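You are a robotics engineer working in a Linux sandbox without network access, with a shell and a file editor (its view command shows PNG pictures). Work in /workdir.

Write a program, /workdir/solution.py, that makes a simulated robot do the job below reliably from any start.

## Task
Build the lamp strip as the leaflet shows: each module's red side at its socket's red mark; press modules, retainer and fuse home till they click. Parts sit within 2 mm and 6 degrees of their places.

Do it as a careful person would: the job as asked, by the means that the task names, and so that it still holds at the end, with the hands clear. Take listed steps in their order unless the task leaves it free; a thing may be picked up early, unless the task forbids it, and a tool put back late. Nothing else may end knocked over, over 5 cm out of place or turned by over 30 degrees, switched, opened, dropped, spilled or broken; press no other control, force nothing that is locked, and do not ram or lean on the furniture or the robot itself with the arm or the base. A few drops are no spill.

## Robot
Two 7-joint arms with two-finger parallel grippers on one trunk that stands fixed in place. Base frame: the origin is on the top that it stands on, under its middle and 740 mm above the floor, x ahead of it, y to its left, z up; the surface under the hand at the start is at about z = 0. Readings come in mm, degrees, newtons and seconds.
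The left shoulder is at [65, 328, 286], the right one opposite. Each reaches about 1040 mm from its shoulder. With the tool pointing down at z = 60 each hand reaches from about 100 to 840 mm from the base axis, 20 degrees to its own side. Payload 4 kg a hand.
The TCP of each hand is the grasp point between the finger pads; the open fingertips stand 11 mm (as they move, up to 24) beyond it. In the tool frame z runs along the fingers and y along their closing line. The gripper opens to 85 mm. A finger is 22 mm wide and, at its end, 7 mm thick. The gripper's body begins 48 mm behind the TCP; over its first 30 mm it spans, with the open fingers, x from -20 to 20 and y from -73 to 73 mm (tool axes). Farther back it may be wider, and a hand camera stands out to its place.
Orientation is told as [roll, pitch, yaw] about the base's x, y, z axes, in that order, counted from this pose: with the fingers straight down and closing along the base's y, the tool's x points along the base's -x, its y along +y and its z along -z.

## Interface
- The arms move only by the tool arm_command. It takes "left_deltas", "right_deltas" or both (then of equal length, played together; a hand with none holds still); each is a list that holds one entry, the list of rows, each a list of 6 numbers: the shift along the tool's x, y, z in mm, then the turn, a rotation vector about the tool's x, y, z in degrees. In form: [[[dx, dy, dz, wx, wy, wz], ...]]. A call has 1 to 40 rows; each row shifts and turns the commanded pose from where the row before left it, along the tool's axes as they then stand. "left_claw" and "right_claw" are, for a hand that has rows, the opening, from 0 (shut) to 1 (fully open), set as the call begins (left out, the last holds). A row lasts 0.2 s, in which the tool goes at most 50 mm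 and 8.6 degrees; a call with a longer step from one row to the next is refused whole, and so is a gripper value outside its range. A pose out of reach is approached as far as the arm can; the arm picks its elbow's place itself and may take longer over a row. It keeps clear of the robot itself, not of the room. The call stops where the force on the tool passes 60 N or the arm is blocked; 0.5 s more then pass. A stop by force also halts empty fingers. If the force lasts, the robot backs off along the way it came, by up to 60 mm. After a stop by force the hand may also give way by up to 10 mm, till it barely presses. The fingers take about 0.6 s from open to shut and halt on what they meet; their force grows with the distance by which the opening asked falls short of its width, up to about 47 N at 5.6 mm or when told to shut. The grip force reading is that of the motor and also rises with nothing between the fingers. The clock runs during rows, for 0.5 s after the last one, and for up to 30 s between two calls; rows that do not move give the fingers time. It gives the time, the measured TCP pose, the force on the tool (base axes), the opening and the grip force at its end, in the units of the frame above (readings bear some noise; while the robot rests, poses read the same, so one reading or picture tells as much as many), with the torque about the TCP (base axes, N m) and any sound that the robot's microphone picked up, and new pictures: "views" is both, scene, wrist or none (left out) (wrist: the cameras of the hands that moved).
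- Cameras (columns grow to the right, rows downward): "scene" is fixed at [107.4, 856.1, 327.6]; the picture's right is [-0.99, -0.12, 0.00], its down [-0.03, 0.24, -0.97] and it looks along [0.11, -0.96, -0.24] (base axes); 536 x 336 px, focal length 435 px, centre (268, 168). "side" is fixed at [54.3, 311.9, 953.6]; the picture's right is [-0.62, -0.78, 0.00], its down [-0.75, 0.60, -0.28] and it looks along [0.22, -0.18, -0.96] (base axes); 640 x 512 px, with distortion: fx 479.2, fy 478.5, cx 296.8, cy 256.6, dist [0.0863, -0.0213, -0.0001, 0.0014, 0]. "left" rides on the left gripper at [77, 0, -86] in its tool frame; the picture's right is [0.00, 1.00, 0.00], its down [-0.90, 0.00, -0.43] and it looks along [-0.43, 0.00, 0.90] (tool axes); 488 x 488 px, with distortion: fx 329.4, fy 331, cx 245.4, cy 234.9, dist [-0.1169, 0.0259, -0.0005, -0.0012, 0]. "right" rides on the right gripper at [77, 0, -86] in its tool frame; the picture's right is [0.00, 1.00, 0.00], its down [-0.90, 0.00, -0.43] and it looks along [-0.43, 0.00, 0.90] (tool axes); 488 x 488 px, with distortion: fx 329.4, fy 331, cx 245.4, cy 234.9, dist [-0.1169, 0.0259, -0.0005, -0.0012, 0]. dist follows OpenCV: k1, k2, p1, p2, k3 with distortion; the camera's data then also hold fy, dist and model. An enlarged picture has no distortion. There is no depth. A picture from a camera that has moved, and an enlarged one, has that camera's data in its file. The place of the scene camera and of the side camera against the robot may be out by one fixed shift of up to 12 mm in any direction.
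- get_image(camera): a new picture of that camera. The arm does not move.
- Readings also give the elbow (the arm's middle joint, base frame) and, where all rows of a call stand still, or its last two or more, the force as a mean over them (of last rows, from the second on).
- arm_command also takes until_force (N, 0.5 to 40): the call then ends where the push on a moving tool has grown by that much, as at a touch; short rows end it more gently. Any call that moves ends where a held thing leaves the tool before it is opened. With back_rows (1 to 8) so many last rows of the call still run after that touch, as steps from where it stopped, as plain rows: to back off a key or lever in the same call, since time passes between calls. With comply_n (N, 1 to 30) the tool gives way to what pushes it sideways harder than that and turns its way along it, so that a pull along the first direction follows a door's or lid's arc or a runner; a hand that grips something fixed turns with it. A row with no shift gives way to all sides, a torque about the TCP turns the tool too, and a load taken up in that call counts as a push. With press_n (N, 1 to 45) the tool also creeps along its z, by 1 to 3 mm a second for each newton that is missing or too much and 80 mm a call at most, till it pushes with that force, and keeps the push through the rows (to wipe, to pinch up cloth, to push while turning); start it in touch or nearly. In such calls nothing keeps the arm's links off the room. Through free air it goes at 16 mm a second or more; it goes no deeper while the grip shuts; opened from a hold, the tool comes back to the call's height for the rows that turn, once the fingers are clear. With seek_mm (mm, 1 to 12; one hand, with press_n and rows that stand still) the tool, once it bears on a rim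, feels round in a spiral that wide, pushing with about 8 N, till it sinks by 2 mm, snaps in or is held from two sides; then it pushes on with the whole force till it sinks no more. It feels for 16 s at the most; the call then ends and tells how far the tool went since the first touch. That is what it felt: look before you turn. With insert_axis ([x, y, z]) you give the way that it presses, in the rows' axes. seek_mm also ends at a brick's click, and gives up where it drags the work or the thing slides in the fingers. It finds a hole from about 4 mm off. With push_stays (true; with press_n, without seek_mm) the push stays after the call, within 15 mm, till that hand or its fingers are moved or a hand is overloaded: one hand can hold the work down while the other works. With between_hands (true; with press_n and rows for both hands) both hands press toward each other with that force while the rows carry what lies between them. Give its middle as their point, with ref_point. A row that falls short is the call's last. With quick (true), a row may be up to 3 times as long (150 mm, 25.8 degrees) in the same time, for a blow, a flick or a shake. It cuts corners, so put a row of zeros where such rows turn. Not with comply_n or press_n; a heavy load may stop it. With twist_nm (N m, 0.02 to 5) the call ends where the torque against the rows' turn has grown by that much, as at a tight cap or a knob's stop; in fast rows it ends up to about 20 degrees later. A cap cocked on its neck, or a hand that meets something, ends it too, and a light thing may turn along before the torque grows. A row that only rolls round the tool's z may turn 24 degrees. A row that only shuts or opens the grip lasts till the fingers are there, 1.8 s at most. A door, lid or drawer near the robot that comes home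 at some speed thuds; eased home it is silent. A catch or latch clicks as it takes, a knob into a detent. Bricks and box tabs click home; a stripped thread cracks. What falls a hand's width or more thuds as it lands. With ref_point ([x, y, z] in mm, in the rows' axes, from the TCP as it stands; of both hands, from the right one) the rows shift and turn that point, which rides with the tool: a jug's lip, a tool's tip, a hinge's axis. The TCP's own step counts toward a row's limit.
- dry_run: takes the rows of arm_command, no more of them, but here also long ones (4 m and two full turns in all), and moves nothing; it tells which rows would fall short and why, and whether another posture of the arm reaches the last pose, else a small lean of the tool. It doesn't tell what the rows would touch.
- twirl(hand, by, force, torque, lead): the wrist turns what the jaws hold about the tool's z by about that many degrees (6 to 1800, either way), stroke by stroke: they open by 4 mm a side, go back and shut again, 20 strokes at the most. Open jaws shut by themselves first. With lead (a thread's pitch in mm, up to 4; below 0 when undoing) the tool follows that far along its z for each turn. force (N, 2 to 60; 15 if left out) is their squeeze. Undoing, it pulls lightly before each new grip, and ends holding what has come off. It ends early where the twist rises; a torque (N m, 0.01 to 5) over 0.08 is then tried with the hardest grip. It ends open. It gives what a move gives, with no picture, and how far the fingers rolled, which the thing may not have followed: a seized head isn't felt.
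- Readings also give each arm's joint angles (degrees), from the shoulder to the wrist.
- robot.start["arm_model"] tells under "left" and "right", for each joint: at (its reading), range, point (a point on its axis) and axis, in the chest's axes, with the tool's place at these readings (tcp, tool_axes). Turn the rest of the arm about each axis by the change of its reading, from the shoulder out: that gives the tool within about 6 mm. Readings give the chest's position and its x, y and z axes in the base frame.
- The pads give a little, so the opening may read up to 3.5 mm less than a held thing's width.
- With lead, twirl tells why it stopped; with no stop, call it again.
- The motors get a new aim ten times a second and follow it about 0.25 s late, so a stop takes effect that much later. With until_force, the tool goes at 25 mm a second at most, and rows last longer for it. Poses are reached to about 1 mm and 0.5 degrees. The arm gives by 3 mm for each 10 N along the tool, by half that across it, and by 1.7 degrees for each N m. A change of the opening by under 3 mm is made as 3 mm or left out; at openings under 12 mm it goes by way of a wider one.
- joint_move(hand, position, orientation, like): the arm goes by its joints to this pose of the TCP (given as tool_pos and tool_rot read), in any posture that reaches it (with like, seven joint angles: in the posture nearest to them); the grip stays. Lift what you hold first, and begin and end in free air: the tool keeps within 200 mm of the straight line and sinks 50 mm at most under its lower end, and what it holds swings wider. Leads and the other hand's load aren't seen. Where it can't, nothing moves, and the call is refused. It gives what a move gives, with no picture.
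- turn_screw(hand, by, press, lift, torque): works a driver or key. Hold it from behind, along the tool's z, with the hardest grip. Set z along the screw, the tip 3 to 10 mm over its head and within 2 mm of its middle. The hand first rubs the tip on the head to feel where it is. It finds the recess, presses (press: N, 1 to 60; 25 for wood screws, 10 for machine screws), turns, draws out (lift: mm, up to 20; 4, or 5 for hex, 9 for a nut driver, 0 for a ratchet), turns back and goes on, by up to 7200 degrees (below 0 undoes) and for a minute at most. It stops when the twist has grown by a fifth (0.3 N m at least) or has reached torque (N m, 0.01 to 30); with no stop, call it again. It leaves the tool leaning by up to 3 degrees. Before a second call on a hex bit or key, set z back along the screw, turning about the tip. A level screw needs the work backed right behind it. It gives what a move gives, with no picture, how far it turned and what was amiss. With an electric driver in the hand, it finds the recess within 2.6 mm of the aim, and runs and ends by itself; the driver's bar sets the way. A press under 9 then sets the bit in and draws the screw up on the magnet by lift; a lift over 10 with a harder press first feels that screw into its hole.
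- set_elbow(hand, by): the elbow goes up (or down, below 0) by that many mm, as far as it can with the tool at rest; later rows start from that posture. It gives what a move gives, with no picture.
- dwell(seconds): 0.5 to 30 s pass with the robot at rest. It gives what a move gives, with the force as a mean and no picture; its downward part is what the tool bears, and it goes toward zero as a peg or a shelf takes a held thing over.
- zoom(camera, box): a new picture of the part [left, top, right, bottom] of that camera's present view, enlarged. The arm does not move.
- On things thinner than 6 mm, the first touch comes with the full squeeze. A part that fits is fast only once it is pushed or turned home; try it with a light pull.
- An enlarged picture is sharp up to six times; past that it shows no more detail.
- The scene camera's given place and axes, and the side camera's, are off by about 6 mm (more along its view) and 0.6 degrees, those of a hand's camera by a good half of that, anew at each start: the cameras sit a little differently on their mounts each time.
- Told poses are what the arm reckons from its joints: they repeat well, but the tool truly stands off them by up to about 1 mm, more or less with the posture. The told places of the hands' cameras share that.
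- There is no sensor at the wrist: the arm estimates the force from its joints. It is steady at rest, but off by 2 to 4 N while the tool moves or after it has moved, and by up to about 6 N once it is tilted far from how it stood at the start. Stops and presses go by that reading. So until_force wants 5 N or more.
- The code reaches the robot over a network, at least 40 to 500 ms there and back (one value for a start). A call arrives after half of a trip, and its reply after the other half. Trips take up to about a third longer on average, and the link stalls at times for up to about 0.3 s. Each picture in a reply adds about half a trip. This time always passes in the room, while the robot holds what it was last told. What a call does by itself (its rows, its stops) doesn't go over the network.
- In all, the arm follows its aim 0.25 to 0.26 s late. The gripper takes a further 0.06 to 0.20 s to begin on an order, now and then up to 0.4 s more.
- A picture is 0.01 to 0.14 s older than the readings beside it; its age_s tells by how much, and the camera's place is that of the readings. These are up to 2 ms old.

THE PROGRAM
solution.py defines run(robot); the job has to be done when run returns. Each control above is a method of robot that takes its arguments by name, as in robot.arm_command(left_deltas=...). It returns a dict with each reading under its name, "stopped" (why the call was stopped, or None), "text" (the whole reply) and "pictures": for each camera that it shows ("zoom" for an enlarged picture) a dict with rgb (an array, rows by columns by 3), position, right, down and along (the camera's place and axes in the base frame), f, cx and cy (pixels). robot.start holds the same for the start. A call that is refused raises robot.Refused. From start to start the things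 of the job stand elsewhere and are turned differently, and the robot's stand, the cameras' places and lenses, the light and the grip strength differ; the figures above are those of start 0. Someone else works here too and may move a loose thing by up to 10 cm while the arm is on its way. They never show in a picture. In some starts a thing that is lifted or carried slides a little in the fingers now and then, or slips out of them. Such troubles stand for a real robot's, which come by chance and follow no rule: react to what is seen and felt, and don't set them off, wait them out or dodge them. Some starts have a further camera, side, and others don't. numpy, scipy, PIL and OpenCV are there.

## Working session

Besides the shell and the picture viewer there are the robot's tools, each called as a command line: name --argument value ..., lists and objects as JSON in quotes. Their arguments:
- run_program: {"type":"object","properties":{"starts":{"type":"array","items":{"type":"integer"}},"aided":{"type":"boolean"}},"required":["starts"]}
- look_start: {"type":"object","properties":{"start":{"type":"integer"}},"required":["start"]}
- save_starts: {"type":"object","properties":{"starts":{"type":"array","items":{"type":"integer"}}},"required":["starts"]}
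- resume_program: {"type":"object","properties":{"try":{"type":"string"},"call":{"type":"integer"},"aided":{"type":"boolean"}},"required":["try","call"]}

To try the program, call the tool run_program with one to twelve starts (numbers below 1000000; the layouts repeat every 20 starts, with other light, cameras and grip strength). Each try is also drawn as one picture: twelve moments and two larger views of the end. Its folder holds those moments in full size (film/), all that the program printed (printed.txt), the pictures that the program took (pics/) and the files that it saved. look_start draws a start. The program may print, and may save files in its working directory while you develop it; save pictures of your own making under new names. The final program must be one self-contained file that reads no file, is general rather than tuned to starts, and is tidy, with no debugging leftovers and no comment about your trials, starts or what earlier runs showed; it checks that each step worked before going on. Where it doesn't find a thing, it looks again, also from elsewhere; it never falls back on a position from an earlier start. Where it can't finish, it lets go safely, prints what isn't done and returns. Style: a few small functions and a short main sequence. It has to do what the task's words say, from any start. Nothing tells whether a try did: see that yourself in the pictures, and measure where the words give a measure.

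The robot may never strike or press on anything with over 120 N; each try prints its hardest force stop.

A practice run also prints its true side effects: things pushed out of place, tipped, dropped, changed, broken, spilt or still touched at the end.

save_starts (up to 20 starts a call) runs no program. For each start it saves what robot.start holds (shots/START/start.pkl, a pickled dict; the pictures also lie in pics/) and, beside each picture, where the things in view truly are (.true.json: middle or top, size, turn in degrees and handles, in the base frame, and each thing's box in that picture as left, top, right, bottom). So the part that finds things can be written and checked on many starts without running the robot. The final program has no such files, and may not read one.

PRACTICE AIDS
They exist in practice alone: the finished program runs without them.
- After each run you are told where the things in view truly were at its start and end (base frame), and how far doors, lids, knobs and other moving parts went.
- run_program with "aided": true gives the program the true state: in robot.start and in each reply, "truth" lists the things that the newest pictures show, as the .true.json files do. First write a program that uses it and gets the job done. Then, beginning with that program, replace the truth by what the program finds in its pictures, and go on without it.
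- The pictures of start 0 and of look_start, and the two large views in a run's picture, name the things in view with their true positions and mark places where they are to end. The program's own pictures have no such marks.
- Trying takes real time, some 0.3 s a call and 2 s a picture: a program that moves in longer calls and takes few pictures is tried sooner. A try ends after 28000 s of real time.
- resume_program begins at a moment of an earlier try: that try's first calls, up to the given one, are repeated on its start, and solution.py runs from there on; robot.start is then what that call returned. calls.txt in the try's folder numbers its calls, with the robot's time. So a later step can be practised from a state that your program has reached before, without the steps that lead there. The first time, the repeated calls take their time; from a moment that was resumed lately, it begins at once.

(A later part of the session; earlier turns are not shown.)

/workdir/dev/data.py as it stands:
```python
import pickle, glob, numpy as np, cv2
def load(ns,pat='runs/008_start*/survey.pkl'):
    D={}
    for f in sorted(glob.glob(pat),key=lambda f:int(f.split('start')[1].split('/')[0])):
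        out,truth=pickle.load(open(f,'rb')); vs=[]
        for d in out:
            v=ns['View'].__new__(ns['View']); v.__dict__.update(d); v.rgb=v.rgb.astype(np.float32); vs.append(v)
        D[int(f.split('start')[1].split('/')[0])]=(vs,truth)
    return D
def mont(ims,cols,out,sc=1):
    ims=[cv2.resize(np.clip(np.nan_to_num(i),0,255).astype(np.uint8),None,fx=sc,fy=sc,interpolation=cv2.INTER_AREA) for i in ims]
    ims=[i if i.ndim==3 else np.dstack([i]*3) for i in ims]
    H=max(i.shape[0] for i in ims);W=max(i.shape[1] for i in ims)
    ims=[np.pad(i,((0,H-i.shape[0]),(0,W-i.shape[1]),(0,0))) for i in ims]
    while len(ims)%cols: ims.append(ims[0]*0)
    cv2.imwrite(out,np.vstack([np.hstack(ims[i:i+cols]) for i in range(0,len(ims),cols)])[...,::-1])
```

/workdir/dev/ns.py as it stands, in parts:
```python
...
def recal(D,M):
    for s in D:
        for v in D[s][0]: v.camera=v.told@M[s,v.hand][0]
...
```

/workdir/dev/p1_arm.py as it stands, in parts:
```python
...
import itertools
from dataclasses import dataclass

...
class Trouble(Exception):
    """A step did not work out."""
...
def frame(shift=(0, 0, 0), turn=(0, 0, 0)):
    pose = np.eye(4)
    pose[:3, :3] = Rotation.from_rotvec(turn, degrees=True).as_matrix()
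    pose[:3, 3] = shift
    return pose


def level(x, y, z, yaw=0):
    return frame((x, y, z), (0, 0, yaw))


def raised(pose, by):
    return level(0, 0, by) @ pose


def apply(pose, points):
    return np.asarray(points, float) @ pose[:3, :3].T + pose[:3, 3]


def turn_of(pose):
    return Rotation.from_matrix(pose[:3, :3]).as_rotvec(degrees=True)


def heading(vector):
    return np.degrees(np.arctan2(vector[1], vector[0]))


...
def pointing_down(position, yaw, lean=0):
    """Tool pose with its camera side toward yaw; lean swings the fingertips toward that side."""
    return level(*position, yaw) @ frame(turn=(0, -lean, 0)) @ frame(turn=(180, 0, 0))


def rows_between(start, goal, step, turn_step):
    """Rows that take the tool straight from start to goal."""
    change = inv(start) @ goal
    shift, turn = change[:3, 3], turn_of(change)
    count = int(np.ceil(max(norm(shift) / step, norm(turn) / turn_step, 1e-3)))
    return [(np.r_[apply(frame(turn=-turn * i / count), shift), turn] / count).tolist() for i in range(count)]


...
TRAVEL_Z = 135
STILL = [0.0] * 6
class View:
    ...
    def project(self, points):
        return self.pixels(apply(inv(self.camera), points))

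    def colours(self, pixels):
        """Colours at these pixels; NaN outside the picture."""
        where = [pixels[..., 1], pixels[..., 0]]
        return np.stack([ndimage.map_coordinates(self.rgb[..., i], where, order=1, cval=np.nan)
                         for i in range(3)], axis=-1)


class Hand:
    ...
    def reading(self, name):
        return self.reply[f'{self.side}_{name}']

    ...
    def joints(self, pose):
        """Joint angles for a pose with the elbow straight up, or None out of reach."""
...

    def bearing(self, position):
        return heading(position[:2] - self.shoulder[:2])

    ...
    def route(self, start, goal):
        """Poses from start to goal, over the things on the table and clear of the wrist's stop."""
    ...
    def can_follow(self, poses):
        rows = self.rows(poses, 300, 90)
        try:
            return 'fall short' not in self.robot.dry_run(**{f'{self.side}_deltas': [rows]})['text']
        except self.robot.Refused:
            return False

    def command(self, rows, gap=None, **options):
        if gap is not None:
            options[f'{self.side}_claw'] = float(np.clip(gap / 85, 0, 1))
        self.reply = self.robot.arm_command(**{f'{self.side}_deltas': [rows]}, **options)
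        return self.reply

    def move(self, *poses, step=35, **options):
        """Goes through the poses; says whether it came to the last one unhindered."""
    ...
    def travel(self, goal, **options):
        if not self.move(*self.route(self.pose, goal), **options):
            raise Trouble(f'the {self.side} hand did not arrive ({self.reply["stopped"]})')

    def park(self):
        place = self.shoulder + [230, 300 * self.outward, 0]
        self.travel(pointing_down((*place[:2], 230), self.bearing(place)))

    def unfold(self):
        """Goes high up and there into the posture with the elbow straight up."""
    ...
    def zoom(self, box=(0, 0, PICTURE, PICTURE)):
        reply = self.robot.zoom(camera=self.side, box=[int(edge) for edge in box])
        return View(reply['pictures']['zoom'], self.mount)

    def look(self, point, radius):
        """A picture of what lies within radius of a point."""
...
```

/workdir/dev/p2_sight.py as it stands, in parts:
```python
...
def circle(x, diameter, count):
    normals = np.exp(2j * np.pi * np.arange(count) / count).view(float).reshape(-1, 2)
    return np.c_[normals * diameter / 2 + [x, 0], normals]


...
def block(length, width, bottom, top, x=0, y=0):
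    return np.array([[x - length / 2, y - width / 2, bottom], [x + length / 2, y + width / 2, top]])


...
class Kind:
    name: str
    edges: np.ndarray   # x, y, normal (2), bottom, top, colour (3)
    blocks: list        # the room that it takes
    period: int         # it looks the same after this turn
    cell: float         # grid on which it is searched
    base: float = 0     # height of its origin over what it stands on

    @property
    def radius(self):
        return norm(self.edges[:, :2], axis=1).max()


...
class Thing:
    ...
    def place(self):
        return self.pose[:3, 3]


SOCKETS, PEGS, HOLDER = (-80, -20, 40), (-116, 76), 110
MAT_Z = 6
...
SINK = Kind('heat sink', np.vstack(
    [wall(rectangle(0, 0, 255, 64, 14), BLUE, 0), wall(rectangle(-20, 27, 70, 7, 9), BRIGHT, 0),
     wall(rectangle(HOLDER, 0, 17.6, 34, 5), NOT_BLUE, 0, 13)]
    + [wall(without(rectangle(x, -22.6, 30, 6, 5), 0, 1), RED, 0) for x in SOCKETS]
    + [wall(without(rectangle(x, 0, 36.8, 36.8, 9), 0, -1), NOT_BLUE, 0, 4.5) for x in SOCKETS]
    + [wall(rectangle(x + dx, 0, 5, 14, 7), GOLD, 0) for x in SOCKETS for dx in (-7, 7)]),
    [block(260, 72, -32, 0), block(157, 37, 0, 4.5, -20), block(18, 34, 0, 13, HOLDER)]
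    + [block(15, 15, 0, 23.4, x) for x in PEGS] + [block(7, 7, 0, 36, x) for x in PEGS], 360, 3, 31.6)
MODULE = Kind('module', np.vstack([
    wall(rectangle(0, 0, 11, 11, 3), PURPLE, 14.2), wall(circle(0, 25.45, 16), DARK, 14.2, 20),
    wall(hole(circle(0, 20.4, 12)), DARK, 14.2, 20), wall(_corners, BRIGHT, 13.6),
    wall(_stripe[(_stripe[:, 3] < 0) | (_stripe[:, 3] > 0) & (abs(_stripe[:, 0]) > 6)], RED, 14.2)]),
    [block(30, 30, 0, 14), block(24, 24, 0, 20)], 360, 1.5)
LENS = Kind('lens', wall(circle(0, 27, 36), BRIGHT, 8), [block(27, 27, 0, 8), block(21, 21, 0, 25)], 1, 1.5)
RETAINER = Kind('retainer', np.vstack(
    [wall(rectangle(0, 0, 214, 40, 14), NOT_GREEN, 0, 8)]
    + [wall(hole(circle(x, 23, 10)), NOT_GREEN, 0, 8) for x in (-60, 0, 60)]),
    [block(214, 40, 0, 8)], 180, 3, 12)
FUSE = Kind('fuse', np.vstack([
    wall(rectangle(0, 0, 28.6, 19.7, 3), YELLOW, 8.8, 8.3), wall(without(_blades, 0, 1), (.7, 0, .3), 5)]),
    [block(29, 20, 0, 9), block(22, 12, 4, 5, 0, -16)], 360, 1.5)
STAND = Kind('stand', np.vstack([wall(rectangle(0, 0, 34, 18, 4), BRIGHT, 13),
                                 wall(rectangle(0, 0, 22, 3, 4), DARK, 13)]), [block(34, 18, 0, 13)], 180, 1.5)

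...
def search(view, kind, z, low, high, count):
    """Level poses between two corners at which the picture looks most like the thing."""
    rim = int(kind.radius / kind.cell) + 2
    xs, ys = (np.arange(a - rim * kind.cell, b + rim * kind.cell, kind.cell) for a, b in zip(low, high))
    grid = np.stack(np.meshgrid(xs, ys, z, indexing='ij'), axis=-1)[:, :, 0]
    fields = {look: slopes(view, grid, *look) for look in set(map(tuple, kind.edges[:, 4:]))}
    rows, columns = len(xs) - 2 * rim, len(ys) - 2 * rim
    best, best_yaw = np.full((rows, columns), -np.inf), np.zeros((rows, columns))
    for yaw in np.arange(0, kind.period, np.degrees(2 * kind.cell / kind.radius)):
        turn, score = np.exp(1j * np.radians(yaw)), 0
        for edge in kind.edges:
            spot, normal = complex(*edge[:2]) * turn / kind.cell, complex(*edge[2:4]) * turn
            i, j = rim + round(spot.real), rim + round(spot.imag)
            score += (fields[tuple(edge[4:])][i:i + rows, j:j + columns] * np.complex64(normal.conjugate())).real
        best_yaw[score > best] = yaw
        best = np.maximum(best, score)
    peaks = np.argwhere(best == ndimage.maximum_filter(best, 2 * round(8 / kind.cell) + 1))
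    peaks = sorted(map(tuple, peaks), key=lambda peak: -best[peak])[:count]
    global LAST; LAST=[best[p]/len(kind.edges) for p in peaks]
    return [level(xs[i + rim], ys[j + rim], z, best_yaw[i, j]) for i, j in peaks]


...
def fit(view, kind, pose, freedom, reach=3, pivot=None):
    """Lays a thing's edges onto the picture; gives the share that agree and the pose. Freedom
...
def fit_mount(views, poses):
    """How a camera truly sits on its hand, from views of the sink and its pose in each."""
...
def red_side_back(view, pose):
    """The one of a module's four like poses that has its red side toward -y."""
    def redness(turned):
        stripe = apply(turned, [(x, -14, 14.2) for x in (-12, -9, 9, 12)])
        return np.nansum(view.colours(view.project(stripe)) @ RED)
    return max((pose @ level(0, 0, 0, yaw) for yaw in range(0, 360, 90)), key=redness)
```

```bash
cd /workdir && python3 - <<'E'
s=open('dev/p2_sight.py').read()
s=s.replace('''    base: float = 0     # height of its origin over what it stands on
''','''    sure: float         # share of its edges that have to agree with a picture
    base: float = 0     # height of its origin over what it stands on
''')
s=s.replace("360, 3, 31.6)","360, 3, .3, 31.6)").replace("block(24, 24, 0, 20)], 360, 1.5)","block(24, 24, 0, 20)], 360, 1.5, .5)").replace("block(21, 21, 0, 25)], 1, 1.5)","block(21, 21, 0, 25)], 1, 1.5, .62)")
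s=s.replace("180, 3, 12)","180, 3, .35, 12)").replace("0, -16)], 360, 1.5)","0, -16)], 360, 1.5, .65)").replace("[block(34, 18, 0, 13)], 180, 1.5)","[block(34, 18, 0, 13)], 180, 1.5, .8)")
s=s.replace("    global LAST; LAST=[best[p]/len(kind.edges) for p in peaks]\n","")
open('dev/p2_sight.py','w').write(s)
a=open('dev/p1_arm.py').read()
a=a.replace('''    def bearing(self, position):''','''    def strain(self, pose):
        """Small where the arm stands at ease in this pose; infinite near the ends of its joints."""
        angles = self.joints(pose)
        if angles is None or abs(angles[5]) > 113 or max(abs(angles[6]), abs(self.roll(pose))) > 160:
            return np.inf
        return float(np.sum((np.subtract(angles[3:], (90, 0, 45, 0)) / (50, 80, 70, 130)) ** 4))

    def bearing(self, position):''')
open('dev/p1_arm.py','w').write(a)
E
cat > dev/p3_bench.py <<'E'


def find(view, kind, low, high, count):
    """Fits the thing at the likeliest places of a picture: (share, pose), the best first."""
    tilt = 8 if kind is MODULE else .3
    fits = [fit(view, kind, pose, (10, 10, 4, tilt, tilt, 10), 4)
            for pose in search(view, kind, MAT_Z + kind.base, low, high, count)]
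    return sorted((found for found in fits if found[0] >= kind.sure), key=lambda found: -found[0])


def find_mat(views):
    """The green mat's pose (y along its length, x away from the robot) and its size."""
    grid = np.stack(np.meshgrid(np.arange(0, 700, 2), np.arange(-600, 700, 2), MAT_Z), axis=-1)[:, :, 0]
    green = np.zeros(grid.shape[:2], bool)
    for view in views:
        green |= view.colours(view.project(grid)) @ (-.5, .88, -.5) > 0
    patches = ndimage.label(ndimage.binary_opening(green, iterations=4))[0]
    if not patches.any():
        raise Trouble('the mat is not to be seen')
    mat = patches == np.bincount(patches.ravel())[1:].argmax() + 1
    middle, size, yaw = cv2.minAreaRect(np.float32(grid[mat][:, :2]))
    yaw += 90 * (size[0] > size[1])
    return level(*middle, 0, (yaw + 90) % 180 - 90), sorted(size)


# ---------------------------------------------------------------- the bench

STATIONS = {'right': [(290, 110), (400, -40)], 'left': [(400, 120), (290, -30)]}


def clearance(points, things):
    """How far the points stay from the things; nothing fits under a thing."""
    least = np.inf
    for thing in things:
        local = apply(inv(thing.pose), points)
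        for low, high in thing.kind.blocks:
            outside = np.maximum(low[:2] - local[:, :2], local[:, :2] - high[:2]).max(axis=1)
            least = min(least, np.maximum(outside, local[:, 2] - high[2]).min())
    return least


def fixture(pose, *blocks):
    return Thing(Kind('fixture', None, blocks, 0, 0, 0), pose)


class Bench:
    """The two hands, of which one works at a time, and what is known to lie before them."""

    def __init__(self, robot):
        self.hands = [Hand(robot, side) for side in STATIONS]
        self.working = None
        self.wanted = {RETAINER: 1, MODULE: 3, FUSE: 1, STAND: 1, LENS: 3}
        self.sink = Thing(replace(SINK), None)
        self.loose, self.fixtures, self.ground = [], [], []

    def use(self, hand):
        if self.working not in (None, hand):
            self.working.park()
        self.working = hand
        return hand

    def overview(self, hands, shift=(0, 0)):
        views = []
        for hand in hands:
            for station in STATIONS[hand.side]:
                self.use(hand).travel(pointing_down((*np.add(station, shift), 330), -90 * hand.outward, 25.5), gap=85)
                views.append(hand.zoom())
        return views

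    def survey(self, shift=(0, 0), kinds=None):
        """Looks over the whole bench and notes where everything is."""
        views = self.overview(sorted(self.hands, key=lambda hand: hand is not self.working), shift)
        self.mat, (width, length) = find_mat(views)
        self.mat_size = width, length
        self.ground = [fixture(self.mat, block(4000, 4000, -1, 0), block(width, length, 0, MAT_Z))]
        leaflet = self.mat @ frame((width / 2 + 15, 0, 0), (0, -58, 0))
        self.fixtures = [fixture(leaflet, block(330, length, -1, 0, 165)), fixture(np.eye(4), block(115, 105, 0, 400, 5))]
        self.fixtures += [fixture(level(*hand.shoulder[:2], 0), block(92, 92, 0, 400)) for hand in self.hands]
        self.loose = []
        for kind, count in [(self.sink.kind, 1), *self.wanted.items()][:kinds]:
            fits = [found for view in views * (count > 0) for found in find(view, kind, (0, -480), (560, 560), 8)]
            for share, pose in sorted(fits, key=lambda found: -found[0]):
                others = self.fixtures + ([] if kind is self.sink.kind else [self.sink, *self.loose])
                if count and clearance(raised(pose, -pose[2, 3] - 40 * 0)[None, :3, 3] * [1, 1, 0] + [0, 0, 2], others) > 5:
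                    count -= 1
                    print('found', kind.name, round(share, 2), pose[:3, 3].round(1), round(heading(pose[:3, 0])))
                    if kind is self.sink.kind:
                        self.sink.pose = pose
                    else:
                        self.loose.append(Thing(kind, pose))
        if self.sink.pose is None:
            raise Trouble('the heat sink is not to be seen')

    def locate(self, hand, thing, reach=130):
        """Measures a thing from where the hand is; if it has been moved, looks round for it."""
        kind = thing.kind
        tilt = 8 if kind is MODULE else .3
        freedom = (10, 10, 5, tilt, tilt, 10)
        wide = hand.zoom()
        fits = [fit(wide, kind, thing.pose, freedom, 5)]
        fits += find(wide, kind, thing.place[:2] - reach, thing.place[:2] + reach, 6)
        others = [other for other in [self.sink, *self.loose] if other is not thing]
        fits = [(share - norm(pose[:2, 3] - thing.place[:2]).clip(0, 20) / 400, pose) for share, pose in fits
                if share >= kind.sure and clearance(pose[None, :3, 3] * [1, 1, 0], others) > 5]
        if not fits:
            raise Trouble(f'the {kind.name} is no longer where it was')
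        pose = max(fits, key=lambda found: found[0])[1]
        view = wide if kind.radius > 50 else hand.look(pose[:3, 3], 40)
        if kind is MODULE:
            pose = red_side_back(view, fit(view, kind, pose, freedom, 2)[1])
        share, pose = fit(view, kind, pose, freedom, 2)
        print('located', kind.name, round(share, 2), pose[:3, 3].round(1), round(heading(pose[:3, 0]), 1))
        if share < kind.sure:
            raise Trouble(f'the {kind.name} does not look as it should')
        thing.pose = like(pose, thing.pose, kind.period)

    def calibrate(self, hand):
        """Finds how the hand's camera truly sits, from three views of the sink."""
        self.use(hand).mount = np.eye(4)
        views, poses = [], []
        for roll, leans, z in ((0, (25, -20), 170), (-90, (0, 15), 170), (90, (0, 15), 150)):
            yaw = hand.bearing(self.sink.place) + roll
            choice = [pointing_down((*self.sink.place[:2], z), yaw, lean) for lean in leans]
            hand.travel(next((pose for pose in choice if hand.strain(pose) < 3), choice[-1]), gap=85)
            self.locate(hand, self.sink)
            views.append(hand.look(self.sink.place, 100))
            poses.append(fit(views[-1], SINK, self.sink.pose, (5, 5, 5, 1, 1, 3), 2)[1])
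        mount, sink, miss = fit_mount(views, poses)
        print('mount', hand.side, mount[:3, 3].round(1), turn_of(mount).round(2), sink[:3, 3].round(1), round(miss, 3))
        if miss > .2 or norm(mount[:3, 3]) > 20:
            raise Trouble(f'the views of the {hand.side} camera do not agree')
        hand.mount, self.sink.pose = mount, sink

    def seat(self, part, local):
        """Notes a part as built in: it takes room on the sink and hides some of its edges."""
        kind = self.sink.kind
        spots = np.c_[kind.edges[:, :2], kind.edges[:, 5]]
        shown = [clearance(spot[None], [Thing(part.kind, local)]) > 0 for spot in spots]
        kind.edges = kind.edges[shown]
        kind.blocks = kind.blocks + [np.sort(apply(local, corners), axis=0) for corners in part.kind.blocks]
        self.loose.remove(part)
        self.wanted[part.kind] -= 1


def like(pose, former, period):
    """Of the poses in which a thing looks the same, the one nearest to its former one."""
    turn = heading((inv(pose) @ former)[:3, 0])
    return pose @ level(0, 0, 0, period * round(turn / period))
E
cat > dev/p4_work.py <<'E'


# ---------------------------------------------------------------- choosing a grasp

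def fingertip(gap):
    """How far the fingertips stand beyond the TCP."""
    return np.sqrt(57 ** 2 - (gap / 2 - 6.3) ** 2) - 33


@lru_cache
def hand_shape(gap):
    """Points on the outside of fingers, gripper, camera and wrist, in the tool frame."""
    profile = ((0, 0), (0, 3.5), (0, 7), (8, 9), (16, 12), (27, 14), (38, 14), (50, 25))
    points = [(x * (1 if back else .8), s * (gap / 2 + out), fingertip(gap) - back)
              for x in np.linspace(-11, 11, 5) for s in (-1, 1) for back, out in profile]
    points += [(x, s * (gap / 2 + out), fingertip(gap) - 3) for x in (-11, 11) for s in (-1, 1) for out in (0, 7)]
    points += itertools.product((-20, 0, 20), np.linspace(-73, 73, 11), (-48, -78))
    points += itertools.product((55, 75, 95), (-16, 0, 16), (-70, -100))
    points += [(*rim[:2], z) for rim in circle(0, 100, 10) for z in range(-85, -350, -40)]
    return np.array(points, float)


@dataclass
class Grasp:
    pose: np.ndarray    # of the tool, in the part's frame
    width: float
    cost: float


def grasp(width, yaw, lean, low, high, x=0, y=0, cost=0):
    """Pads that touch a part between the heights low and high, round the place x, y."""
    pose = pointing_down((0, 0, 0), yaw, lean)
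    pad = apply(pose, [(a, 0, fingertip(width) - b) for a in np.linspace(-11, 11, 23) for b in range(38)
                       if norm([max(abs(a) - 8, 0), max(3 - b, 0)]) <= 3])
    touch = pad[pad[:, 2] <= pad[:, 2].min() + high - low].mean(axis=0)
    return Grasp(level(x - touch[0], y - touch[1], low - pad[:, 2].min()) @ pose, width,
                 cost + (norm([x, y]) + abs(lean) / 3) / 5)


QUARTERS, LEANS = range(0, 360, 90), (0, -12, 12, -24, 24, -36, 36)
GRASPS_TO_BUILD = {
    MODULE: [grasp(30, yaw, 0, 6.3, 14) for yaw in QUARTERS],
    LENS: [grasp(21.6, yaw, 0, 9, 17) for yaw in range(0, 360, 15)],
    RETAINER: [grasp(40, yaw, 0, 1, 8, x) for yaw in (0, 180) for x in (0, -25, 25)],
    FUSE: [grasp(29, -90, lean, 1.2, 9, 0, 1.5, (60 - lean) / 3) for lean in (60, 53, 46)]}
GRASPS_TO_SHIFT = {
    MODULE: [grasp(30, yaw, lean, 3.5, 14) for yaw in QUARTERS for lean in LEANS],
    LENS: [grasp(21.6, yaw, lean, 9, 17) for yaw in range(0, 360, 30) for lean in LEANS],
    RETAINER: [grasp(40, yaw, lean, 0, 8) for yaw in (0, 180) for lean in LEANS],
    FUSE: [grasp(29, yaw, lean, 1.5, 9, 0, y) for yaw in (90, 270) for lean in LEANS for y in (0, -7, 7)]
    + [grasp(32, yaw, lean, 1.5, 9, x, -6, 3) for yaw in (0, 180) for lean in LEANS for x in (0, -5, 5)]}


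@dataclass
class Way:
    cost: float
    hand: Hand
    grasp: Grasp
    gap_to_take: float
    gap_to_leave: float
    seat: np.ndarray


def room(bench, hand, part, pose, grasp):
    """How hard it is to have the open fingers round a part at this pose, and how far to open them."""
    tool = pose @ grasp.pose
    strain = hand.strain(tool) + hand.strain(raised(tool, TRAVEL_Z - tool[2, 3]))
    if strain < np.inf:
        others = [bench.sink, *bench.fixtures, *(thing for thing in bench.loose if thing is not part)]
        for play in (7, 4.5, 2.5):
            points = apply(tool, hand_shape(grasp.width + 2 * play))
            free = clearance(points, others)
            if free > 1.2 and clearance(points, bench.ground) > -1:
                return strain + 3 / free + (7 - play) / 2, grasp.width + 2 * play
    return np.inf, 0


def ways(bench, part, pose, grasps, seats):
    """The ways to bring a part from this pose to one of the seats, the easiest first."""
    found = []
    for hand, grasp in itertools.product(bench.hands, grasps):
        take, gap = room(bench, hand, part, pose, grasp)
        for seat in seats * (take < np.inf):
            leave, last_gap = room(bench, hand, part, seat, grasp)
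            if leave < np.inf:
                found.append(Way(take + leave + grasp.cost + (hand is not bench.working), hand, grasp, gap, last_gap, seat))
    return sorted(found, key=lambda way: way.cost)


def good_spots(bench, part, seats):
    """Free places on the mat from which the part is easily built in."""
    width, length = np.subtract(bench.mat_size, 70) / 2
    others = [bench.sink, *bench.fixtures, *(thing for thing in bench.loose if thing is not part)]
    places = apply(bench.mat, list(itertools.product(np.linspace(-width, width, 6), np.linspace(-length, length, 15), [MAT_Z])))
    places = [place for place in places if clearance(place[None] * [1, 1, 0], others) > part.kind.radius + 30]
    places = sorted(places, key=lambda place: norm(place - bench.sink.place))[:24]
    spots = [level(*place, yaw) for place in places for yaw in range(0, part.kind.period, 30)]
    grasps = GRASPS_TO_BUILD[part.kind][::1 + 5 * (part.kind is LENS)]
    costs = [min((way.cost for way in ways(bench, part, spot, grasps, seats[:6])), default=np.inf) for spot in spots]
    return [spots[i] for i in np.argsort(costs)[:20] if costs[i] < min(costs) + 3]


def choose(bench, part, seats):
    """A way to build the part in; failing that, one to shift it to a better place."""
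    for final in (True, False):
        grasps = (GRASPS_TO_BUILD if final else GRASPS_TO_SHIFT)[part.kind]
        for way in ways(bench, part, part.pose, grasps, seats if final else good_spots(bench, part, seats))[:12]:
            hand = bench.use(way.hand)
            take, leave = part.pose @ way.grasp.pose, way.seat @ way.grasp.pose
            if hand.can_follow(hand.route(hand.pose, take) + hand.route(take, leave)):
                print('way', part.kind.name, final, hand.side, 'cost %.1f' % way.cost, way.gap_to_take, way.gap_to_leave, way.seat[:3, 3].round(),
                      np.round(hand.joints(take)), np.round(hand.joints(leave)))
                return way, final
    raise Trouble(f'no hand can take the {part.kind.name}')


# ---------------------------------------------------------------- handling

def offset(pose, goal):
    """Distance and angle between two poses."""
    change = inv(pose) @ goal
    return norm(change[:3, 3]), norm(turn_of(change))


def on_high(pose):
    return raised(pose, max(0, TRAVEL_Z - pose[2, 3]))


def approach(bench, part, seats):
    """Brings a hand over the part, and chooses anew if the part lies otherwise than was thought."""
    for _ in range(4):
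        way, final = choose(bench, part, seats)
        former = part.pose
        way.hand.travel(on_high(part.pose @ way.grasp.pose), gap=way.gap_to_take)
        bench.locate(way.hand, part)
        cost, gap = room(bench, way.hand, part, part.pose, way.grasp)
        shift, turn = offset(former, part.pose)
        if cost < np.inf and shift < 12 and turn < 20:
            return replace(way, gap_to_take=gap), final
    raise Trouble(f'the {part.kind.name} keeps moving')


def take(part, way):
    """Grips the part and lifts it."""
    hand, kind = way.hand, part.kind
    hover = level(0, 0, 22)
    if not hand.move(on_high(part.pose @ hover @ way.grasp.pose), gap=way.gap_to_take) \
            or not hand.move(part.pose @ hover @ way.grasp.pose, until_force=12):
        raise Trouble(f'something is in the way over the {kind.name}')
    for _ in range(4):
        view = hand.look(part.place, kind.radius + 15)
        share, pose = fit(view, kind, part.pose, (3, 3, 1, 1, 1, 3), 2)
        if share < .6 * kind.sure or offset(pose, part.pose)[0] > 4:
            raise Trouble(f'the {kind.name} has been moved')
        part.pose = like(pose, part.pose, kind.period)
        goal = part.pose @ hover @ way.grasp.pose
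        print('  hover', round(share, 2), np.round(offset(view.tool, goal), 2))
        if offset(view.tool, goal)[0] < 1:
            break
        hand.command(rows_between(view.tool, goal, 5, 3))
    down = rows_between(view.tool, part.pose @ way.grasp.pose, 4, 3)
    reply = hand.command(down, until_force=10)
    print('  down', reply['stopped'], hand.reading('contact_force'))
    if reply['stopped']:
        raise Trouble(f'the fingers met something beside the {kind.name}')
    hand.command([STILL] * 4, gap=0)
    print('  gap', hand.reading('finger_gap'), hand.reading('grasp_force'), hand.reading('contact_force'))
    hand.move(raised(hand.pose, 25), step=10)
    check_hold(part, way)


def check_hold(part, way):
    if not -4.5 < way.hand.reading('finger_gap') - way.grasp.width < 2:
        raise Trouble(f'the {part.kind.name} is not in the fingers')


def in_hand(part, way, reach=2):
    """Measures the held part, which may have slid; gives the picture."""
    view = way.hand.look((way.hand.pose @ inv(way.grasp.pose))[:3, 3], part.kind.radius + 25)
    pads = view.tool @ level(0, 0, fingertip(way.grasp.width) - 4)
    share, part.pose = fit(view, part.kind, view.tool @ inv(way.grasp.pose), (4, 1, 4, 1.5, 8, 1.5), reach, pads)
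    new = inv(part.pose) @ view.tool
    d = way.grasp.pose @ level(0, 0, 20); d = inv(d) @ new @ level(0, 0, 20)
    print('  in hand', round(share, 2), d[:3, 3].round(2), turn_of(d).round(2))
    way.grasp = replace(way.grasp, pose=new)
    DUMP.append(dict(view.__dict__, rgb=view.rgb.astype(np.uint8), tag='hand', kind=part.kind.name, part=part.pose, share=share))
    return view


DUMP = []
UPRIGHT = frame((0, 0, 23), (0, 0, 90)) @ frame(turn=(90, 0, 0)) @ level(0, 0, -4.5)
LEAD = {MODULE: 7.5, LENS: 8, RETAINER: 20, FUSE: 15}


def line_up(bench, part, way, local):
    hand = way.hand
    for _ in range(5):
        view = in_hand(part, way)
        goal = raised(bench.sink.pose @ local, LEAD[part.kind])
        print('  miss', (part.place - goal[:3, 3]).round(2), turn_of(part.pose @ inv(goal)).round(2))
        shift, turn = offset(part.pose, goal)
        if shift < .35 and turn < .7:
            break
        hand.command(rows_between(view.tool, goal @ way.grasp.pose, 5, 3))
    return view


def build_in(bench, part, way):
    hand = way.hand
    local = inv(bench.sink.pose) @ way.seat
    in_hand(part, way, 4)
    hand.travel(on_high(way.seat @ way.grasp.pose))
    check_hold(part, way)
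    bench.locate(hand, bench.sink)
    in_hand(part, way, 4)
    hand.move(raised(bench.sink.pose @ local, LEAD[part.kind] + 3) @ way.grasp.pose, until_force=12)
    view = line_up(bench, part, way, local)
    seat = bench.sink.pose @ local
    told = hand.pose
    def report(tag):
        r = hand.reply
        print('  ', tag, r['stopped'], 'height %.1f' % ((hand.pose @ inv(told) @ view.tool @ inv(way.grasp.pose))[2, 3] - seat[2, 3]), hand.reading('contact_force'), hand.reading('finger_gap'),
              [l for l in r['text'].split('\n') if not l.startswith(('left_', 'right_', 'clock', 'chest'))])
    hand.command(rows_between(view.tool, raised(view.tool, seat[2, 3] - part.place[2] - 2), 2, 3), until_force=8)
    report('touch')
    in_hand(part, way); print('  at', (inv(seat) @ part.pose)[:3, 3].round(2), turn_of(inv(seat) @ part.pose).round(1))
    if part.kind is not LENS:
        hand.command([STILL] * 12, press_n=45, insert_axis=(-hand.pose[2, :3]).tolist())
        report('press')
        in_hand(part, way); print('  at', (inv(seat) @ part.pose)[:3, 3].round(2), turn_of(inv(seat) @ part.pose).round(1))
    hand.command([STILL] * 3, gap=way.gap_to_leave)
    report('open')
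    hand.move(on_high(hand.pose), step=15)
    view = hand.look(seat[:3, 3], part.kind.radius + 40)
    share, pose = fit(view, part.kind, seat, (3, 3, 3, 3, 3, 3), 2)
    DUMP.append(dict(view.__dict__, rgb=view.rgb.astype(np.uint8), tag='after', kind=part.kind.name, part=pose, share=share))
    print('  after', round(share, 2), (inv(seat) @ pose)[:3, 3].round(2), turn_of(inv(seat) @ pose).round(1))
    bench.seat(part, local)
    return local


def set_down(part, way):
    hand = way.hand
    hand.travel(on_high(way.seat @ way.grasp.pose))
    check_hold(part, way)
    in_hand(part, way, 4)
    hand.move(raised(way.seat, -2) @ way.grasp.pose, until_force=6)
    hand.command([STILL] * 3, gap=way.gap_to_leave)
    hand.move(on_high(hand.pose), step=15)
    part.pose = way.seat


def mount(bench, kind, seats):
    while True:
        part = next(thing for thing in bench.loose if thing.kind is kind)
        way, final = approach(bench, part, [bench.sink.pose @ seat for seat in seats])
        take(part, way)
        if final:
            return build_in(bench, part, way)
        set_down(part, way)


def run(robot):
    import pickle
    bench = Bench(robot)
    try:
        for hand in bench.hands:
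            hand.unfold()
            hand.park()
        bench.survey(kinds=1)
        for hand in bench.hands[::-1]:
            bench.calibrate(hand)
        bench.survey()
        free = list(SOCKETS)
        while free:
            local = mount(bench, MODULE, [level(x, 0, 0) for x in free])
            free.remove(round(local[0, 3]))
        for x in SOCKETS:
            mount(bench, LENS, [level(x, 0, 15, yaw) for yaw in range(0, 360, 15)])
        mount(bench, RETAINER, [level(-20, 0, 23.4, yaw) for yaw in (0, 180)])
        mount(bench, FUSE, [level(HOLDER, 0, 0, yaw) @ UPRIGHT for yaw in (0, 180)])
        bench.working.park()
    except Trouble as trouble:
        print('TROUBLE', trouble)
    finally:
        pickle.dump(DUMP, open('dump.pkl', 'wb'))
E
sed -i 's/from dataclasses import dataclass/from dataclasses import dataclass, replace\nfrom functools import lru_cache/' dev/p1_arm.py
sed -i 's/raised(pose, -pose\[2, 3\] - 40 \* 0)\[None, :3, 3\] \* \[1, 1, 0\] + \[0, 0, 2\]/pose[None, :3, 3] * [1, 1, 0]/' dev/p3_bench.py
cat dev/p[0-9]_*.py > solution.py
cat > /tmp/w.py <<'E'
exec(open('dev/ns.py').read())
import time
D=data.load(globals());M=pickle.load(open('/tmp/M.pkl','rb'));recal(D,M)
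class R: pass
for s in (2,5,6,15,17):
    r=R();r.start=pickle.load(open(f'shots/{s}/start.pkl','rb'))
    b=Bench(r);b.overview=lambda *a:[v for v in D[s][0] if v.tag=='wide']
    t=time.time();b.survey();print(s,time.time()-t,b.mat[:2,3],heading(b.mat[:3,0]),b.mat_size)
    for h in b.hands: h.can_follow=lambda p:True;h.park=lambda:0
    S={MODULE:[level(x,0,0) for x in SOCKETS],LENS:[level(-80, 0, 15, yaw) for yaw in range(0, 360, 15)],RETAINER:[level(-20, 0, 23.4, yaw) for yaw in (0, 180)],FUSE:[level(HOLDER, 0, 0, yaw) @ UPRIGHT for yaw in (0, 180)]}
    for p in b.loose:
        if p.kind is STAND: continue
        t=time.time()
        try: choose(b,p,[b.sink.pose@x for x in S[p.kind]])
        except Trouble as e: print(e)
        if time.time()-t>1: print('   %.1f s'%(time.time()-t))
E
python3 /tmp/w.py
```

```text
found heat sink 0.86 [244.8  91.4  39. ] -90
found retainer 0.83 [364.5  91.2  18.7] 90
found module 0.9 [174.  193.3   7.3] 84
found module 0.84 [207.7 324.9   3.2] -124
found module 0.74 [355.3 310.1   0.7] -59
found fuse 1.0 [397.8 -93.1   5.1] 8
found stand 1.0 [ 364.8 -108.7    4.8] 0
found lens 1.0 [308.5 172.5   8.9] 0
found lens 0.94 [ 55.9 -92.2   5.3] 2
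found lens 0.72 [ 302.6 -189.     5.2] 4
2 9.491731643676758 [307.  90.] 0.0 (301.99993896484375, 695.9998779296875)Traceback (most recent call last):
  File "/tmp/w.py", line 14, in <module>
    try: choose(b,p,[b.sink.pose@x for x in S[p.kind]])
         ~~~~~~^^^^^^^^^^^^^^^^^^^^^^^^^^^^^^^^^^^^^^^^
  File "/workdir/dev/p4_work.py", line 107, in choose
    for way in ways(bench, part, part.pose, grasps, seats if final else good_spots(bench, part, seats))[:12]:
               ~~~~^^^^^^^^^^^^^^^^^^^^^^^^^^^^^^^^^^^^^^^^^^^^^^^^^^^^^^^^^^^^^^^^^^^^^^^^^^^^^^^^^^^^
  File "/workdir/dev/p4_work.py", line 83, in ways
    for seat in seats * (take < np.inf):
                ~~~~~~^~~~~~~~~~~~~~~~~
TypeError: can't multiply sequence by non-int of type 'numpy.bool'
```

```bash
cd /workdir && sed -i 's/for seat in seats \* (take < np.inf):/for seat in seats if take < np.inf else []:/' dev/p4_work.py && cp /tmp/w.py dev/t_plan.py && python3 dev/t_plan.py | grep -v found
```

```text
2 10.503464937210083 [307.  90.] 0.0 (301.99993896484375, 695.9998779296875)
way retainer True right cost 1.2 54 54 [245. 111.  62.] [54. 46.  0. 90. -0. 44. 37.] [67. 38.  0. 97.  0. 45. 22.]
way module True right cost 1.9 44 44 [245. 111.  39.] [ 76.  47.   0.  88.  -3.  44. 100.] [ 67.  39.   0.  98.   0.  42. -68.]
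way module True right cost 2.0 44 44 [245. 111.  39.] [ 75.  64.   0.  51.  -5.  64. -17.] [67. 39.  0. 98.  0. 42. 22.]
way module True left cost 3.5 44 44 [245.  51.  39.] [  7.  31.   0. 135.  12.  13.  40.] [ 56.  27.   0. 126.   0.  26.  34.]
way fuse False left cost 4.7 46 46 [ 191. -178.    6.] [ 52.  50.   0.  84.  -0.  46. -60.] [ 76.  48.   0.  89.  -0.  43. -16.]
way lens True right cost 1.5 35.6 35.6 [245. 171.  54.] [ 64.  50.   0.  81.  -0.  49. -64.] [70. 43.  0. 85.  0. 52. 20.]
way lens False left cost 2.1 35.6 35.6 [ 191. -134.    6.] [90. 44.  0. 97. -1. 51. -2.] [76. 49.  0. 84.  3. 58. 12.]
way lens True left cost 2.1 35.6 35.6 [245. 171.  54.] [65. 52.  0. 78.  0. 51. 21.] [ 41.  17.   0. 141.  -0.  22.  50.]
5 10.673025846481323 [355.  39.] 0.0 (302.0, 698.0)
way retainer True right cost 1.3 54 54 [310.  21.  61.] [46. 45.  0. 92. -0. 42. 45.] [ 55.  33.   0. 107.   0.  39.  26.]
way module True right cost 2.9 44 44 [310.  21.  37.] [70. 66.  0. 46. -2. 65. 34.] [ 55.  35.   0. 108.   0.  36. -64.]
way module True right cost 1.6 44 44 [310.  21.  37.] [62. 56.  0. 67. -2. 56. 68.] [ 55.  35.   0. 108.   0.  36. -64.]
way module True right cost 0.9 44 44 [320.  80.  38.] [ 82.  47.   0.  93.  16.  39. -13.] [58. 40.  0. 97.  0. 43. 23.]
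way fuse False right cost 0.6 43 43 [ 425. -230.    6.] [ 25.  43.   0. 102.   0.  36. -67.] [ 15.  36.   0. 119.   0.  25.  45.]
   1.6 s
way lens True right cost 0.5 35.6 35.6 [301. -38.  52.] [ 37.  47.   0.  90.  -0.  44. -10.] [ 51.  29.   0. 117.   0.  34.  30.]
way lens True right cost 1.0 35.6 35.6 [301. -38.  52.] [ 66.  32.   0. 129.   0.  19. -38.] [ 51.  29.   0. 117.   0.  34.  30.]
way lens True left cost 1.4 35.6 35.6 [301. -38.  52.] [ 63.  54.   0.  71.   0.  54. -19.] [ 57.  34.   0. 106.   0.  40.  42.]
6 10.112043380737305 [359.8   94.04] 0.29686662554740906 (302.4311828613281, 701.1719360351562)
way retainer True right cost 1.4 54 54 [299. 115.  60.] [50. 50.  0. 82. -0. 48. 40.] [62. 41.  0. 92.  0. 48. 28.]
way module True right cost 1.4 44 44 [299. 115.  36.] [ 58.  53.   0.  75.  -0.  51. -67.] [ 62.  42.   0.  93.   0.  45. -62.]
way module True right cost 5.6 44 44 [299. 115.  36.] [ 74.  68.   0.  39.   2.  70. -50.] [ 62.  42.   0.  93.   0.  45. 118.]
way module True right cost 2.8 44 44 [299. 115.  36.] [ 86.  52.   0.  81.  25.  48. -42.] [ 62.  42.   0.  93.   0.  45. 118.]
way fuse False left cost 3.4 43 43 [428. 410.   6.] [ 41.  38.   0. 115.  -0.  27. -66.] [-13.  36.   0. 119.  -0.  25. -47.]
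way lens True right cost 1.4 35.6 35.6 [299. 175.  51.] [ 26.  41.   0. 104.  -0.  35. -48.] [65. 46.  0. 79.  0. 55. 25.]
way lens True right cost 1.6 35.6 35.6 [299. 175.  51.] [ 26.  29.   0. 138.  -1.  13.   7.] [65. 46.  0. 79.  0. 55. 25.]
way lens True right cost 0.3 35.6 35.6 [299. 175.  51.] [ 78.  44.   0.  96.   0.  40. -24.] [65. 46.  0. 79.  0. 55. 25.]
15 10.187897682189941 [306.19 138.65] 0.23675805330276495 (303.17926025390625, 698.4569702148438)
way retainer True right cost 1.2 54 54 [245. 159.  61.] [57. 50.  0. 81. -0. 49. 33.] [69. 42.  0. 88.  0. 50. 20.]
way module True right cost 2.5 44 44 [245. 159.  37.] [ 65.  64.   0.  51.  -3.  64. -13.] [69. 44.  0. 88.  0. 48. 20.]
way module False right cost 3.2 44 44 [ 331. -175.    6.] [ 77.  53.   0.  80. -20.  36. -99.] [ 39.  43.   0. 110.  11.  51.  13.]
   1.8 s
way module False left cost 3.3 44 44 [190. -41.   6.] [-30.  37.   0. 127.  -0.  39.  -2.] [68. 50.  0. 90. -4. 64. -6.]
   2.0 s
way fuse False left cost 5.2 46 46 [ 331. -175.    6.] [ 54.  39.   0. 112.  -0.  28. -59.] [62. 53.  0. 76. -0. 51. 28.]
way lens True right cost 2.9 35.6 35.6 [245. 219.  52.] [ 49.  28.   0. 140.  -1.  11. -27.] [72. 49.  0. 74.  0. 58. 18.]
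way lens True right cost 0.6 35.6 35.6 [245. 219.  52.] [ 37.  34.   0. 122.  -1.  24.  47.] [72. 49.  0. 74.  0. 58. 18.]
way lens True right cost 0.3 35.6 35.6 [245. 219.  52.] [ 41.  42.   0. 100.  -0.  38.  30.] [72. 49.  0. 74.  0. 58. 18.]
17 10.514211416244507 [311.58 -65.18] -1.187309265136719 (308.8662414550781, 699.7771606445312)
way retainer True left cost 1.3 54 54 [247. -47.  60.] [52. 44.  0. 94. -0. 42. 39.] [ 64.  33.   0. 109.   1.  38.  27.]
way module True right cost 2.4 44 44 [248. -47.  37.] [71. 51.  0. 81.  1. 48. 13.] [ 57.  28.   0. 125.   1.  26. -58.]
way module True right cost 1.7 44 44 [248. -47.  37.] [ 70.  37.   0. 114.  -8.  31. -44.] [ 57.  28.   0. 125.   1.  26. -58.]
way module True right cost 1.6 44 44 [248. -47.  37.] [53. 46.  0. 92. -0. 44. 15.] [ 57.  28.   0. 125.   1.  26. -58.]
way fuse False right cost 1.0 43 43 [340. 159.   6.] [ 24.  39.   0. 112.   0.  29.  43.] [ 60.  51.   0.  80.  -0.  48. -90.]
   1.9 s
way lens True right cost 2.5 35.6 35.6 [249.  13.  52.] [  6.  28.   0. 143.  -2.   9.   6.] [ 62.  30.   0. 115.   1.  35.  27.]
way lens True left cost 1.7 35.6 35.6 [249.  13.  52.] [66. 57.  0. 66. -0. 57. -5.] [ 60.  28.   0. 119.   1.  33.  31.]
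way lens True left cost 0.5 35.6 35.6 [249.  13.  52.] [ 79.  40.   0. 105.   0.  35. -24.] [ 60.  28.   0. 119.   1.  33.  31.]
```

```bash
cd /workdir && cat dev/p[0-9]_*.py > solution.py
```

```text
(no output)
```

run_program --starts '[0,7]'

```text
start 0: the program ran to its end; ended at 33 s after 7 calls; force stops 0; side effects: none; picture: runs/009_start0/film.png
truly, at the start (base frame, mm): finned heat sink middle [245.0, 90.0, 40.0], turned -90.0 degrees; frosted lens middle [209.0, -243.0, 19.0], turned 52.0 degrees; frosted lens middle [381.0, -147.0, 19.0], turned 8.0 degrees; frosted lens middle [426.0, -9.0, 19.0], turned -58.0 degrees; white lamp module middle [170.0, 295.0, 16.0], turned 132.0 degrees; white lamp module middle [288.0, 364.0, 16.0], turned 86.0 degrees; white lamp module middle [385.0, 285.0, 16.0], turned -154.0 degrees; black lens retainer middle [365.0, 90.0, 22.0], turned -90.0 degrees; yellow blade fuse middle [443.0, -118.0, 11.0], turned 47.0 degrees; lamp strip leaflet middle [586.0, 71.0, 133.0], turned -89.0 degrees; lamp strip kit board middle [305.0, 90.0, 10.0], turned -90.0 degrees; beige work t-shirt middle [325.0, 686.0, 41.0], its own corners (two of the hem, then the upper outer ends) [[189.0, 730.0, 2.0], [325.0, 705.0, 1.0], [239.0, 609.0, 3.0], [255.0, 765.0, 1.0]], the middle of its top edge [464.0, 677.0, 9.0], 13% lying open
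truly, at the end (base frame, mm): finned heat sink middle [245.0, 90.0, 40.0], turned -90.0 degrees; frosted lens middle [209.0, -243.0, 19.0], turned 52.0 degrees; frosted lens middle [381.0, -147.0, 19.0], turned 8.0 degrees; frosted lens middle [426.0, -9.0, 19.0], turned -58.0 degrees; white lamp module middle [170.0, 295.0, 16.0], turned 132.0 degrees; white lamp module middle [288.0, 364.0, 16.0], turned 86.0 degrees; white lamp module middle [385.0, 285.0, 16.0], turned -154.0 degrees; black lens retainer middle [365.0, 90.0, 22.0], turned -90.0 degrees; yellow blade fuse middle [443.0, -118.0, 11.0], turned 47.0 degrees; beige work t-shirt middle [325.0, 686.0, 41.0], its own corners (two of the hem, then the upper outer ends) [[189.0, 730.0, 2.0], [325.0, 705.0, 1.0], [239.0, 609.0, 3.0], [255.0, 765.0, 1.0]], the middle of its top edge [464.0, 677.0, 9.0], 13% lying open; lamp strip kit board middle [305.0, 90.0, 10.0], turned -90.0 degrees; lamp strip leaflet middle [586.0, 71.0, 133.0], turned -89.0 degrees
TROUBLE the right hand did not arrive (None)

start 7: the program ran to its end; ended at 384 s after 271 calls; force stops 0; side effects: lamp bar is still touched; picture: runs/009_start7/film.png
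truly, at the start (base frame, mm): finned heat sink middle [245.0, 90.0, 40.0], turned -90.0 degrees; frosted lens middle [178.0, -47.0, 19.0], turned -140.0 degrees; frosted lens middle [384.0, -168.0, 19.0], turned 109.0 degrees; frosted lens middle [424.0, 55.0, 19.0], turned 87.0 degrees; white lamp module middle [160.0, 206.0, 16.0], turned -141.0 degrees; white lamp module middle [291.0, 364.0, 16.0], turned 41.0 degrees; white lamp module middle [358.0, 254.0, 16.0], turned -10.0 degrees; black lens retainer middle [365.0, 90.0, 22.0], turned -90.0 degrees; yellow blade fuse middle [446.0, -68.0, 11.0], turned -22.0 degrees; lamp strip leaflet middle [582.0, 77.0, 133.0], turned -89.0 degrees; lamp strip kit board middle [305.0, 90.0, 10.0], turned -90.0 degrees; beige work t-shirt middle [325.0, 686.0, 41.0], its own corners (two of the hem, then the upper outer ends) [[189.0, 730.0, 2.0], [325.0, 705.0, 1.0], [239.0, 609.0, 3.0], [255.0, 765.0, 1.0]], the middle of its top edge [465.0, 677.0, 9.0], 13% lying open
truly, at the end (base frame, mm): finned heat sink middle [244.0, 90.0, 40.0], turned -90.0 degrees; frosted lens middle [251.0, 81.0, 51.0], turned -159.0 degrees; frosted lens middle [244.0, 110.0, 65.0], turned 128.0 degrees; frosted lens middle [244.0, 170.0, 65.0], turned 164.0 degrees; white lamp module middle [244.0, 170.0, 48.0], turned -90.0 degrees; white lamp module middle [244.0, 110.0, 48.0], turned -90.0 degrees; white lamp module middle [244.0, 50.0, 48.0], turned -90.0 degrees; black lens retainer middle [243.0, 113.0, 114.0], turned -90.0 degrees; yellow blade fuse middle [446.0, -68.0, 11.0], turned -22.0 degrees; lamp strip kit board middle [305.0, 90.0, 10.0], turned -90.0 degrees; beige work t-shirt middle [325.0, 686.0, 41.0],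 its own corners (two of the hem, then the upper outer ends) [[189.0, 730.0, 2.0], [325.0, 705.0, 1.0], [239.0, 609.0, 3.0], [255.0, 765.0, 1.0]], the middle of its top edge [465.0, 677.0, 9.0], 13% lying open; lamp strip leaflet middle [582.0, 77.0, 133.0], turned -89.0 degrees
-0.14]
  in hand 0.61 [ 0.93 -0.14 -5.72] [0.05 4.78 0.04]
  miss [ 0.31 -2.48 -4.44] [-4.91 -0.09 -0.04]
  in hand 0.72 [ 0.19 -0.34 -3.64] [-0.32  3.36  0.05]
  miss [-0.37 -2.69 -3.3 ] [-3.41  0.7   0.12]
  in hand 0.69 [-0.06 -0.09 -1.18] [-0.22  1.22 -0.03]
  miss [ 0.58 -0.18 -0.27] [-1.13  0.19  0.15]
  in hand 0.69 [-0.07 -0.08 -0.24] [-0.12  0.33 -0.01]
  miss [-0.28  0.18 -0.51] [-0.12  0.12  0.18]
   touch None height -3.2 [1.0, 1.9, 2.5] 21.1 ["right joints allow a turn about the tool's z of: [250.0, -210.0]"]
  in hand 0.72 [-0.13 -0.14  0.18] [-0.2   0.01 -0.01]
  at [ 0.37 -0.34 -1.86] [-0.1  0.3  0.2]
   open None height -2.5 [1.2, 1.3, 2.6] 35.9 ["right joints allow a turn about the tool's z of: [250.0, -210.0]"]
  after 0.72 [-0.42 -0.28  0.37] [-1.4  0.5  0. ]
way lens True right cost 1.6 35.6 35.6 [241.  51.  52.] [ 68.  31.   0. 133.   0.  17. -46.] [ 64.  33.   0. 109.  -0.  38.  25.]
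located lens 0.92 [176.7 -47.    5.4] -0.0
  hover 1.0 [2.29 0.36]
  hover 1.0 [0.64 0.41]
  down None [-2.3, -0.5, 1.2]
  gap 21.1 46.1 [-2.1, -0.7, 1.4]
  in hand 0.53 [ 2.24 -0.07 -3.7 ] [ 0.48 -5.59  0.01]
located heat sink 0.62 [242.6  90.7  36.7] -90.5
  in hand 0.56 [ 0.7   0.03 -1.55] [-0.04  0.97 -0.  ]
  in hand 0.58 [ 0.56 -0.   -1.28] [-0.12  0.71  0.  ]
  miss [-0.66  0.56 -0.13] [-0.62 -0.07 -0.26]
  in hand 0.64 [ 0.89  0.02 -2.29] [-0.42  1.52  0.  ]
  miss [-0.02 -0.28 -2.28] [-1.57  0.38 -0.27]
  in hand 0.64 [ 0.81 -0.09 -2.35] [-0.01  1.88  0.02]
  miss [ 0.49 -2.39 -1.9 ] [-2.15  0.03  0.09]
  in hand 0.56 [ 1.39  0.13 -5.41] [ 0.03  4.24 -0.02]
  miss [-0.83 -3.16 -4.28] [-3.93  0.16  0.15]
  in hand 0.61 [ 0.77 -0.21 -5.73] [-0.1   4.81  0.04]
  miss [-0.04 -3.43 -4.97] [-5.05  0.21  0.19]
   touch None height -2.3 [-0.9, -0.5, 3.3] 21.1 ["right joints allow a turn about the tool's z of: [260.0, -210.0]"]
  in hand 0.67 [ 0.02 -0.16 -2.52] [-0.17  2.47  0.01]
  at [-0.66 -1.    0.4 ] [-0.6  2.4 -0.3]
   open None height -4.2 [-0.9, -0.4, 3.4] 35.9 ["right joints allow a turn about the tool's z of: [260.0, -210.0]"]
  after 0.33 [-2.  -0.9  1.4] [-0.7  0.4  0. ]
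way retainer True right cost 0.3 54 54 [243. 111.  60.] [54. 46.  0. 91. -0. 43. 36.] [67. 38.  0. 98. -0. 44. 22.]
located retainer 0.7 [363.5  90.4  17.5] 89.5
  hover 0.53 [2.95 0.26]
  hover 0.55 [0.44 0.37]
  down None [1.4, -0.2, 0.6]
  gap 40.0 46.6 [1.3, -0.2, 0.6]
  in hand 0.55 [ 0.07 -0.03 -0.24] [-0.46  0.28 -0.33]
TROUBLE the heat sink is no longer where it was
```

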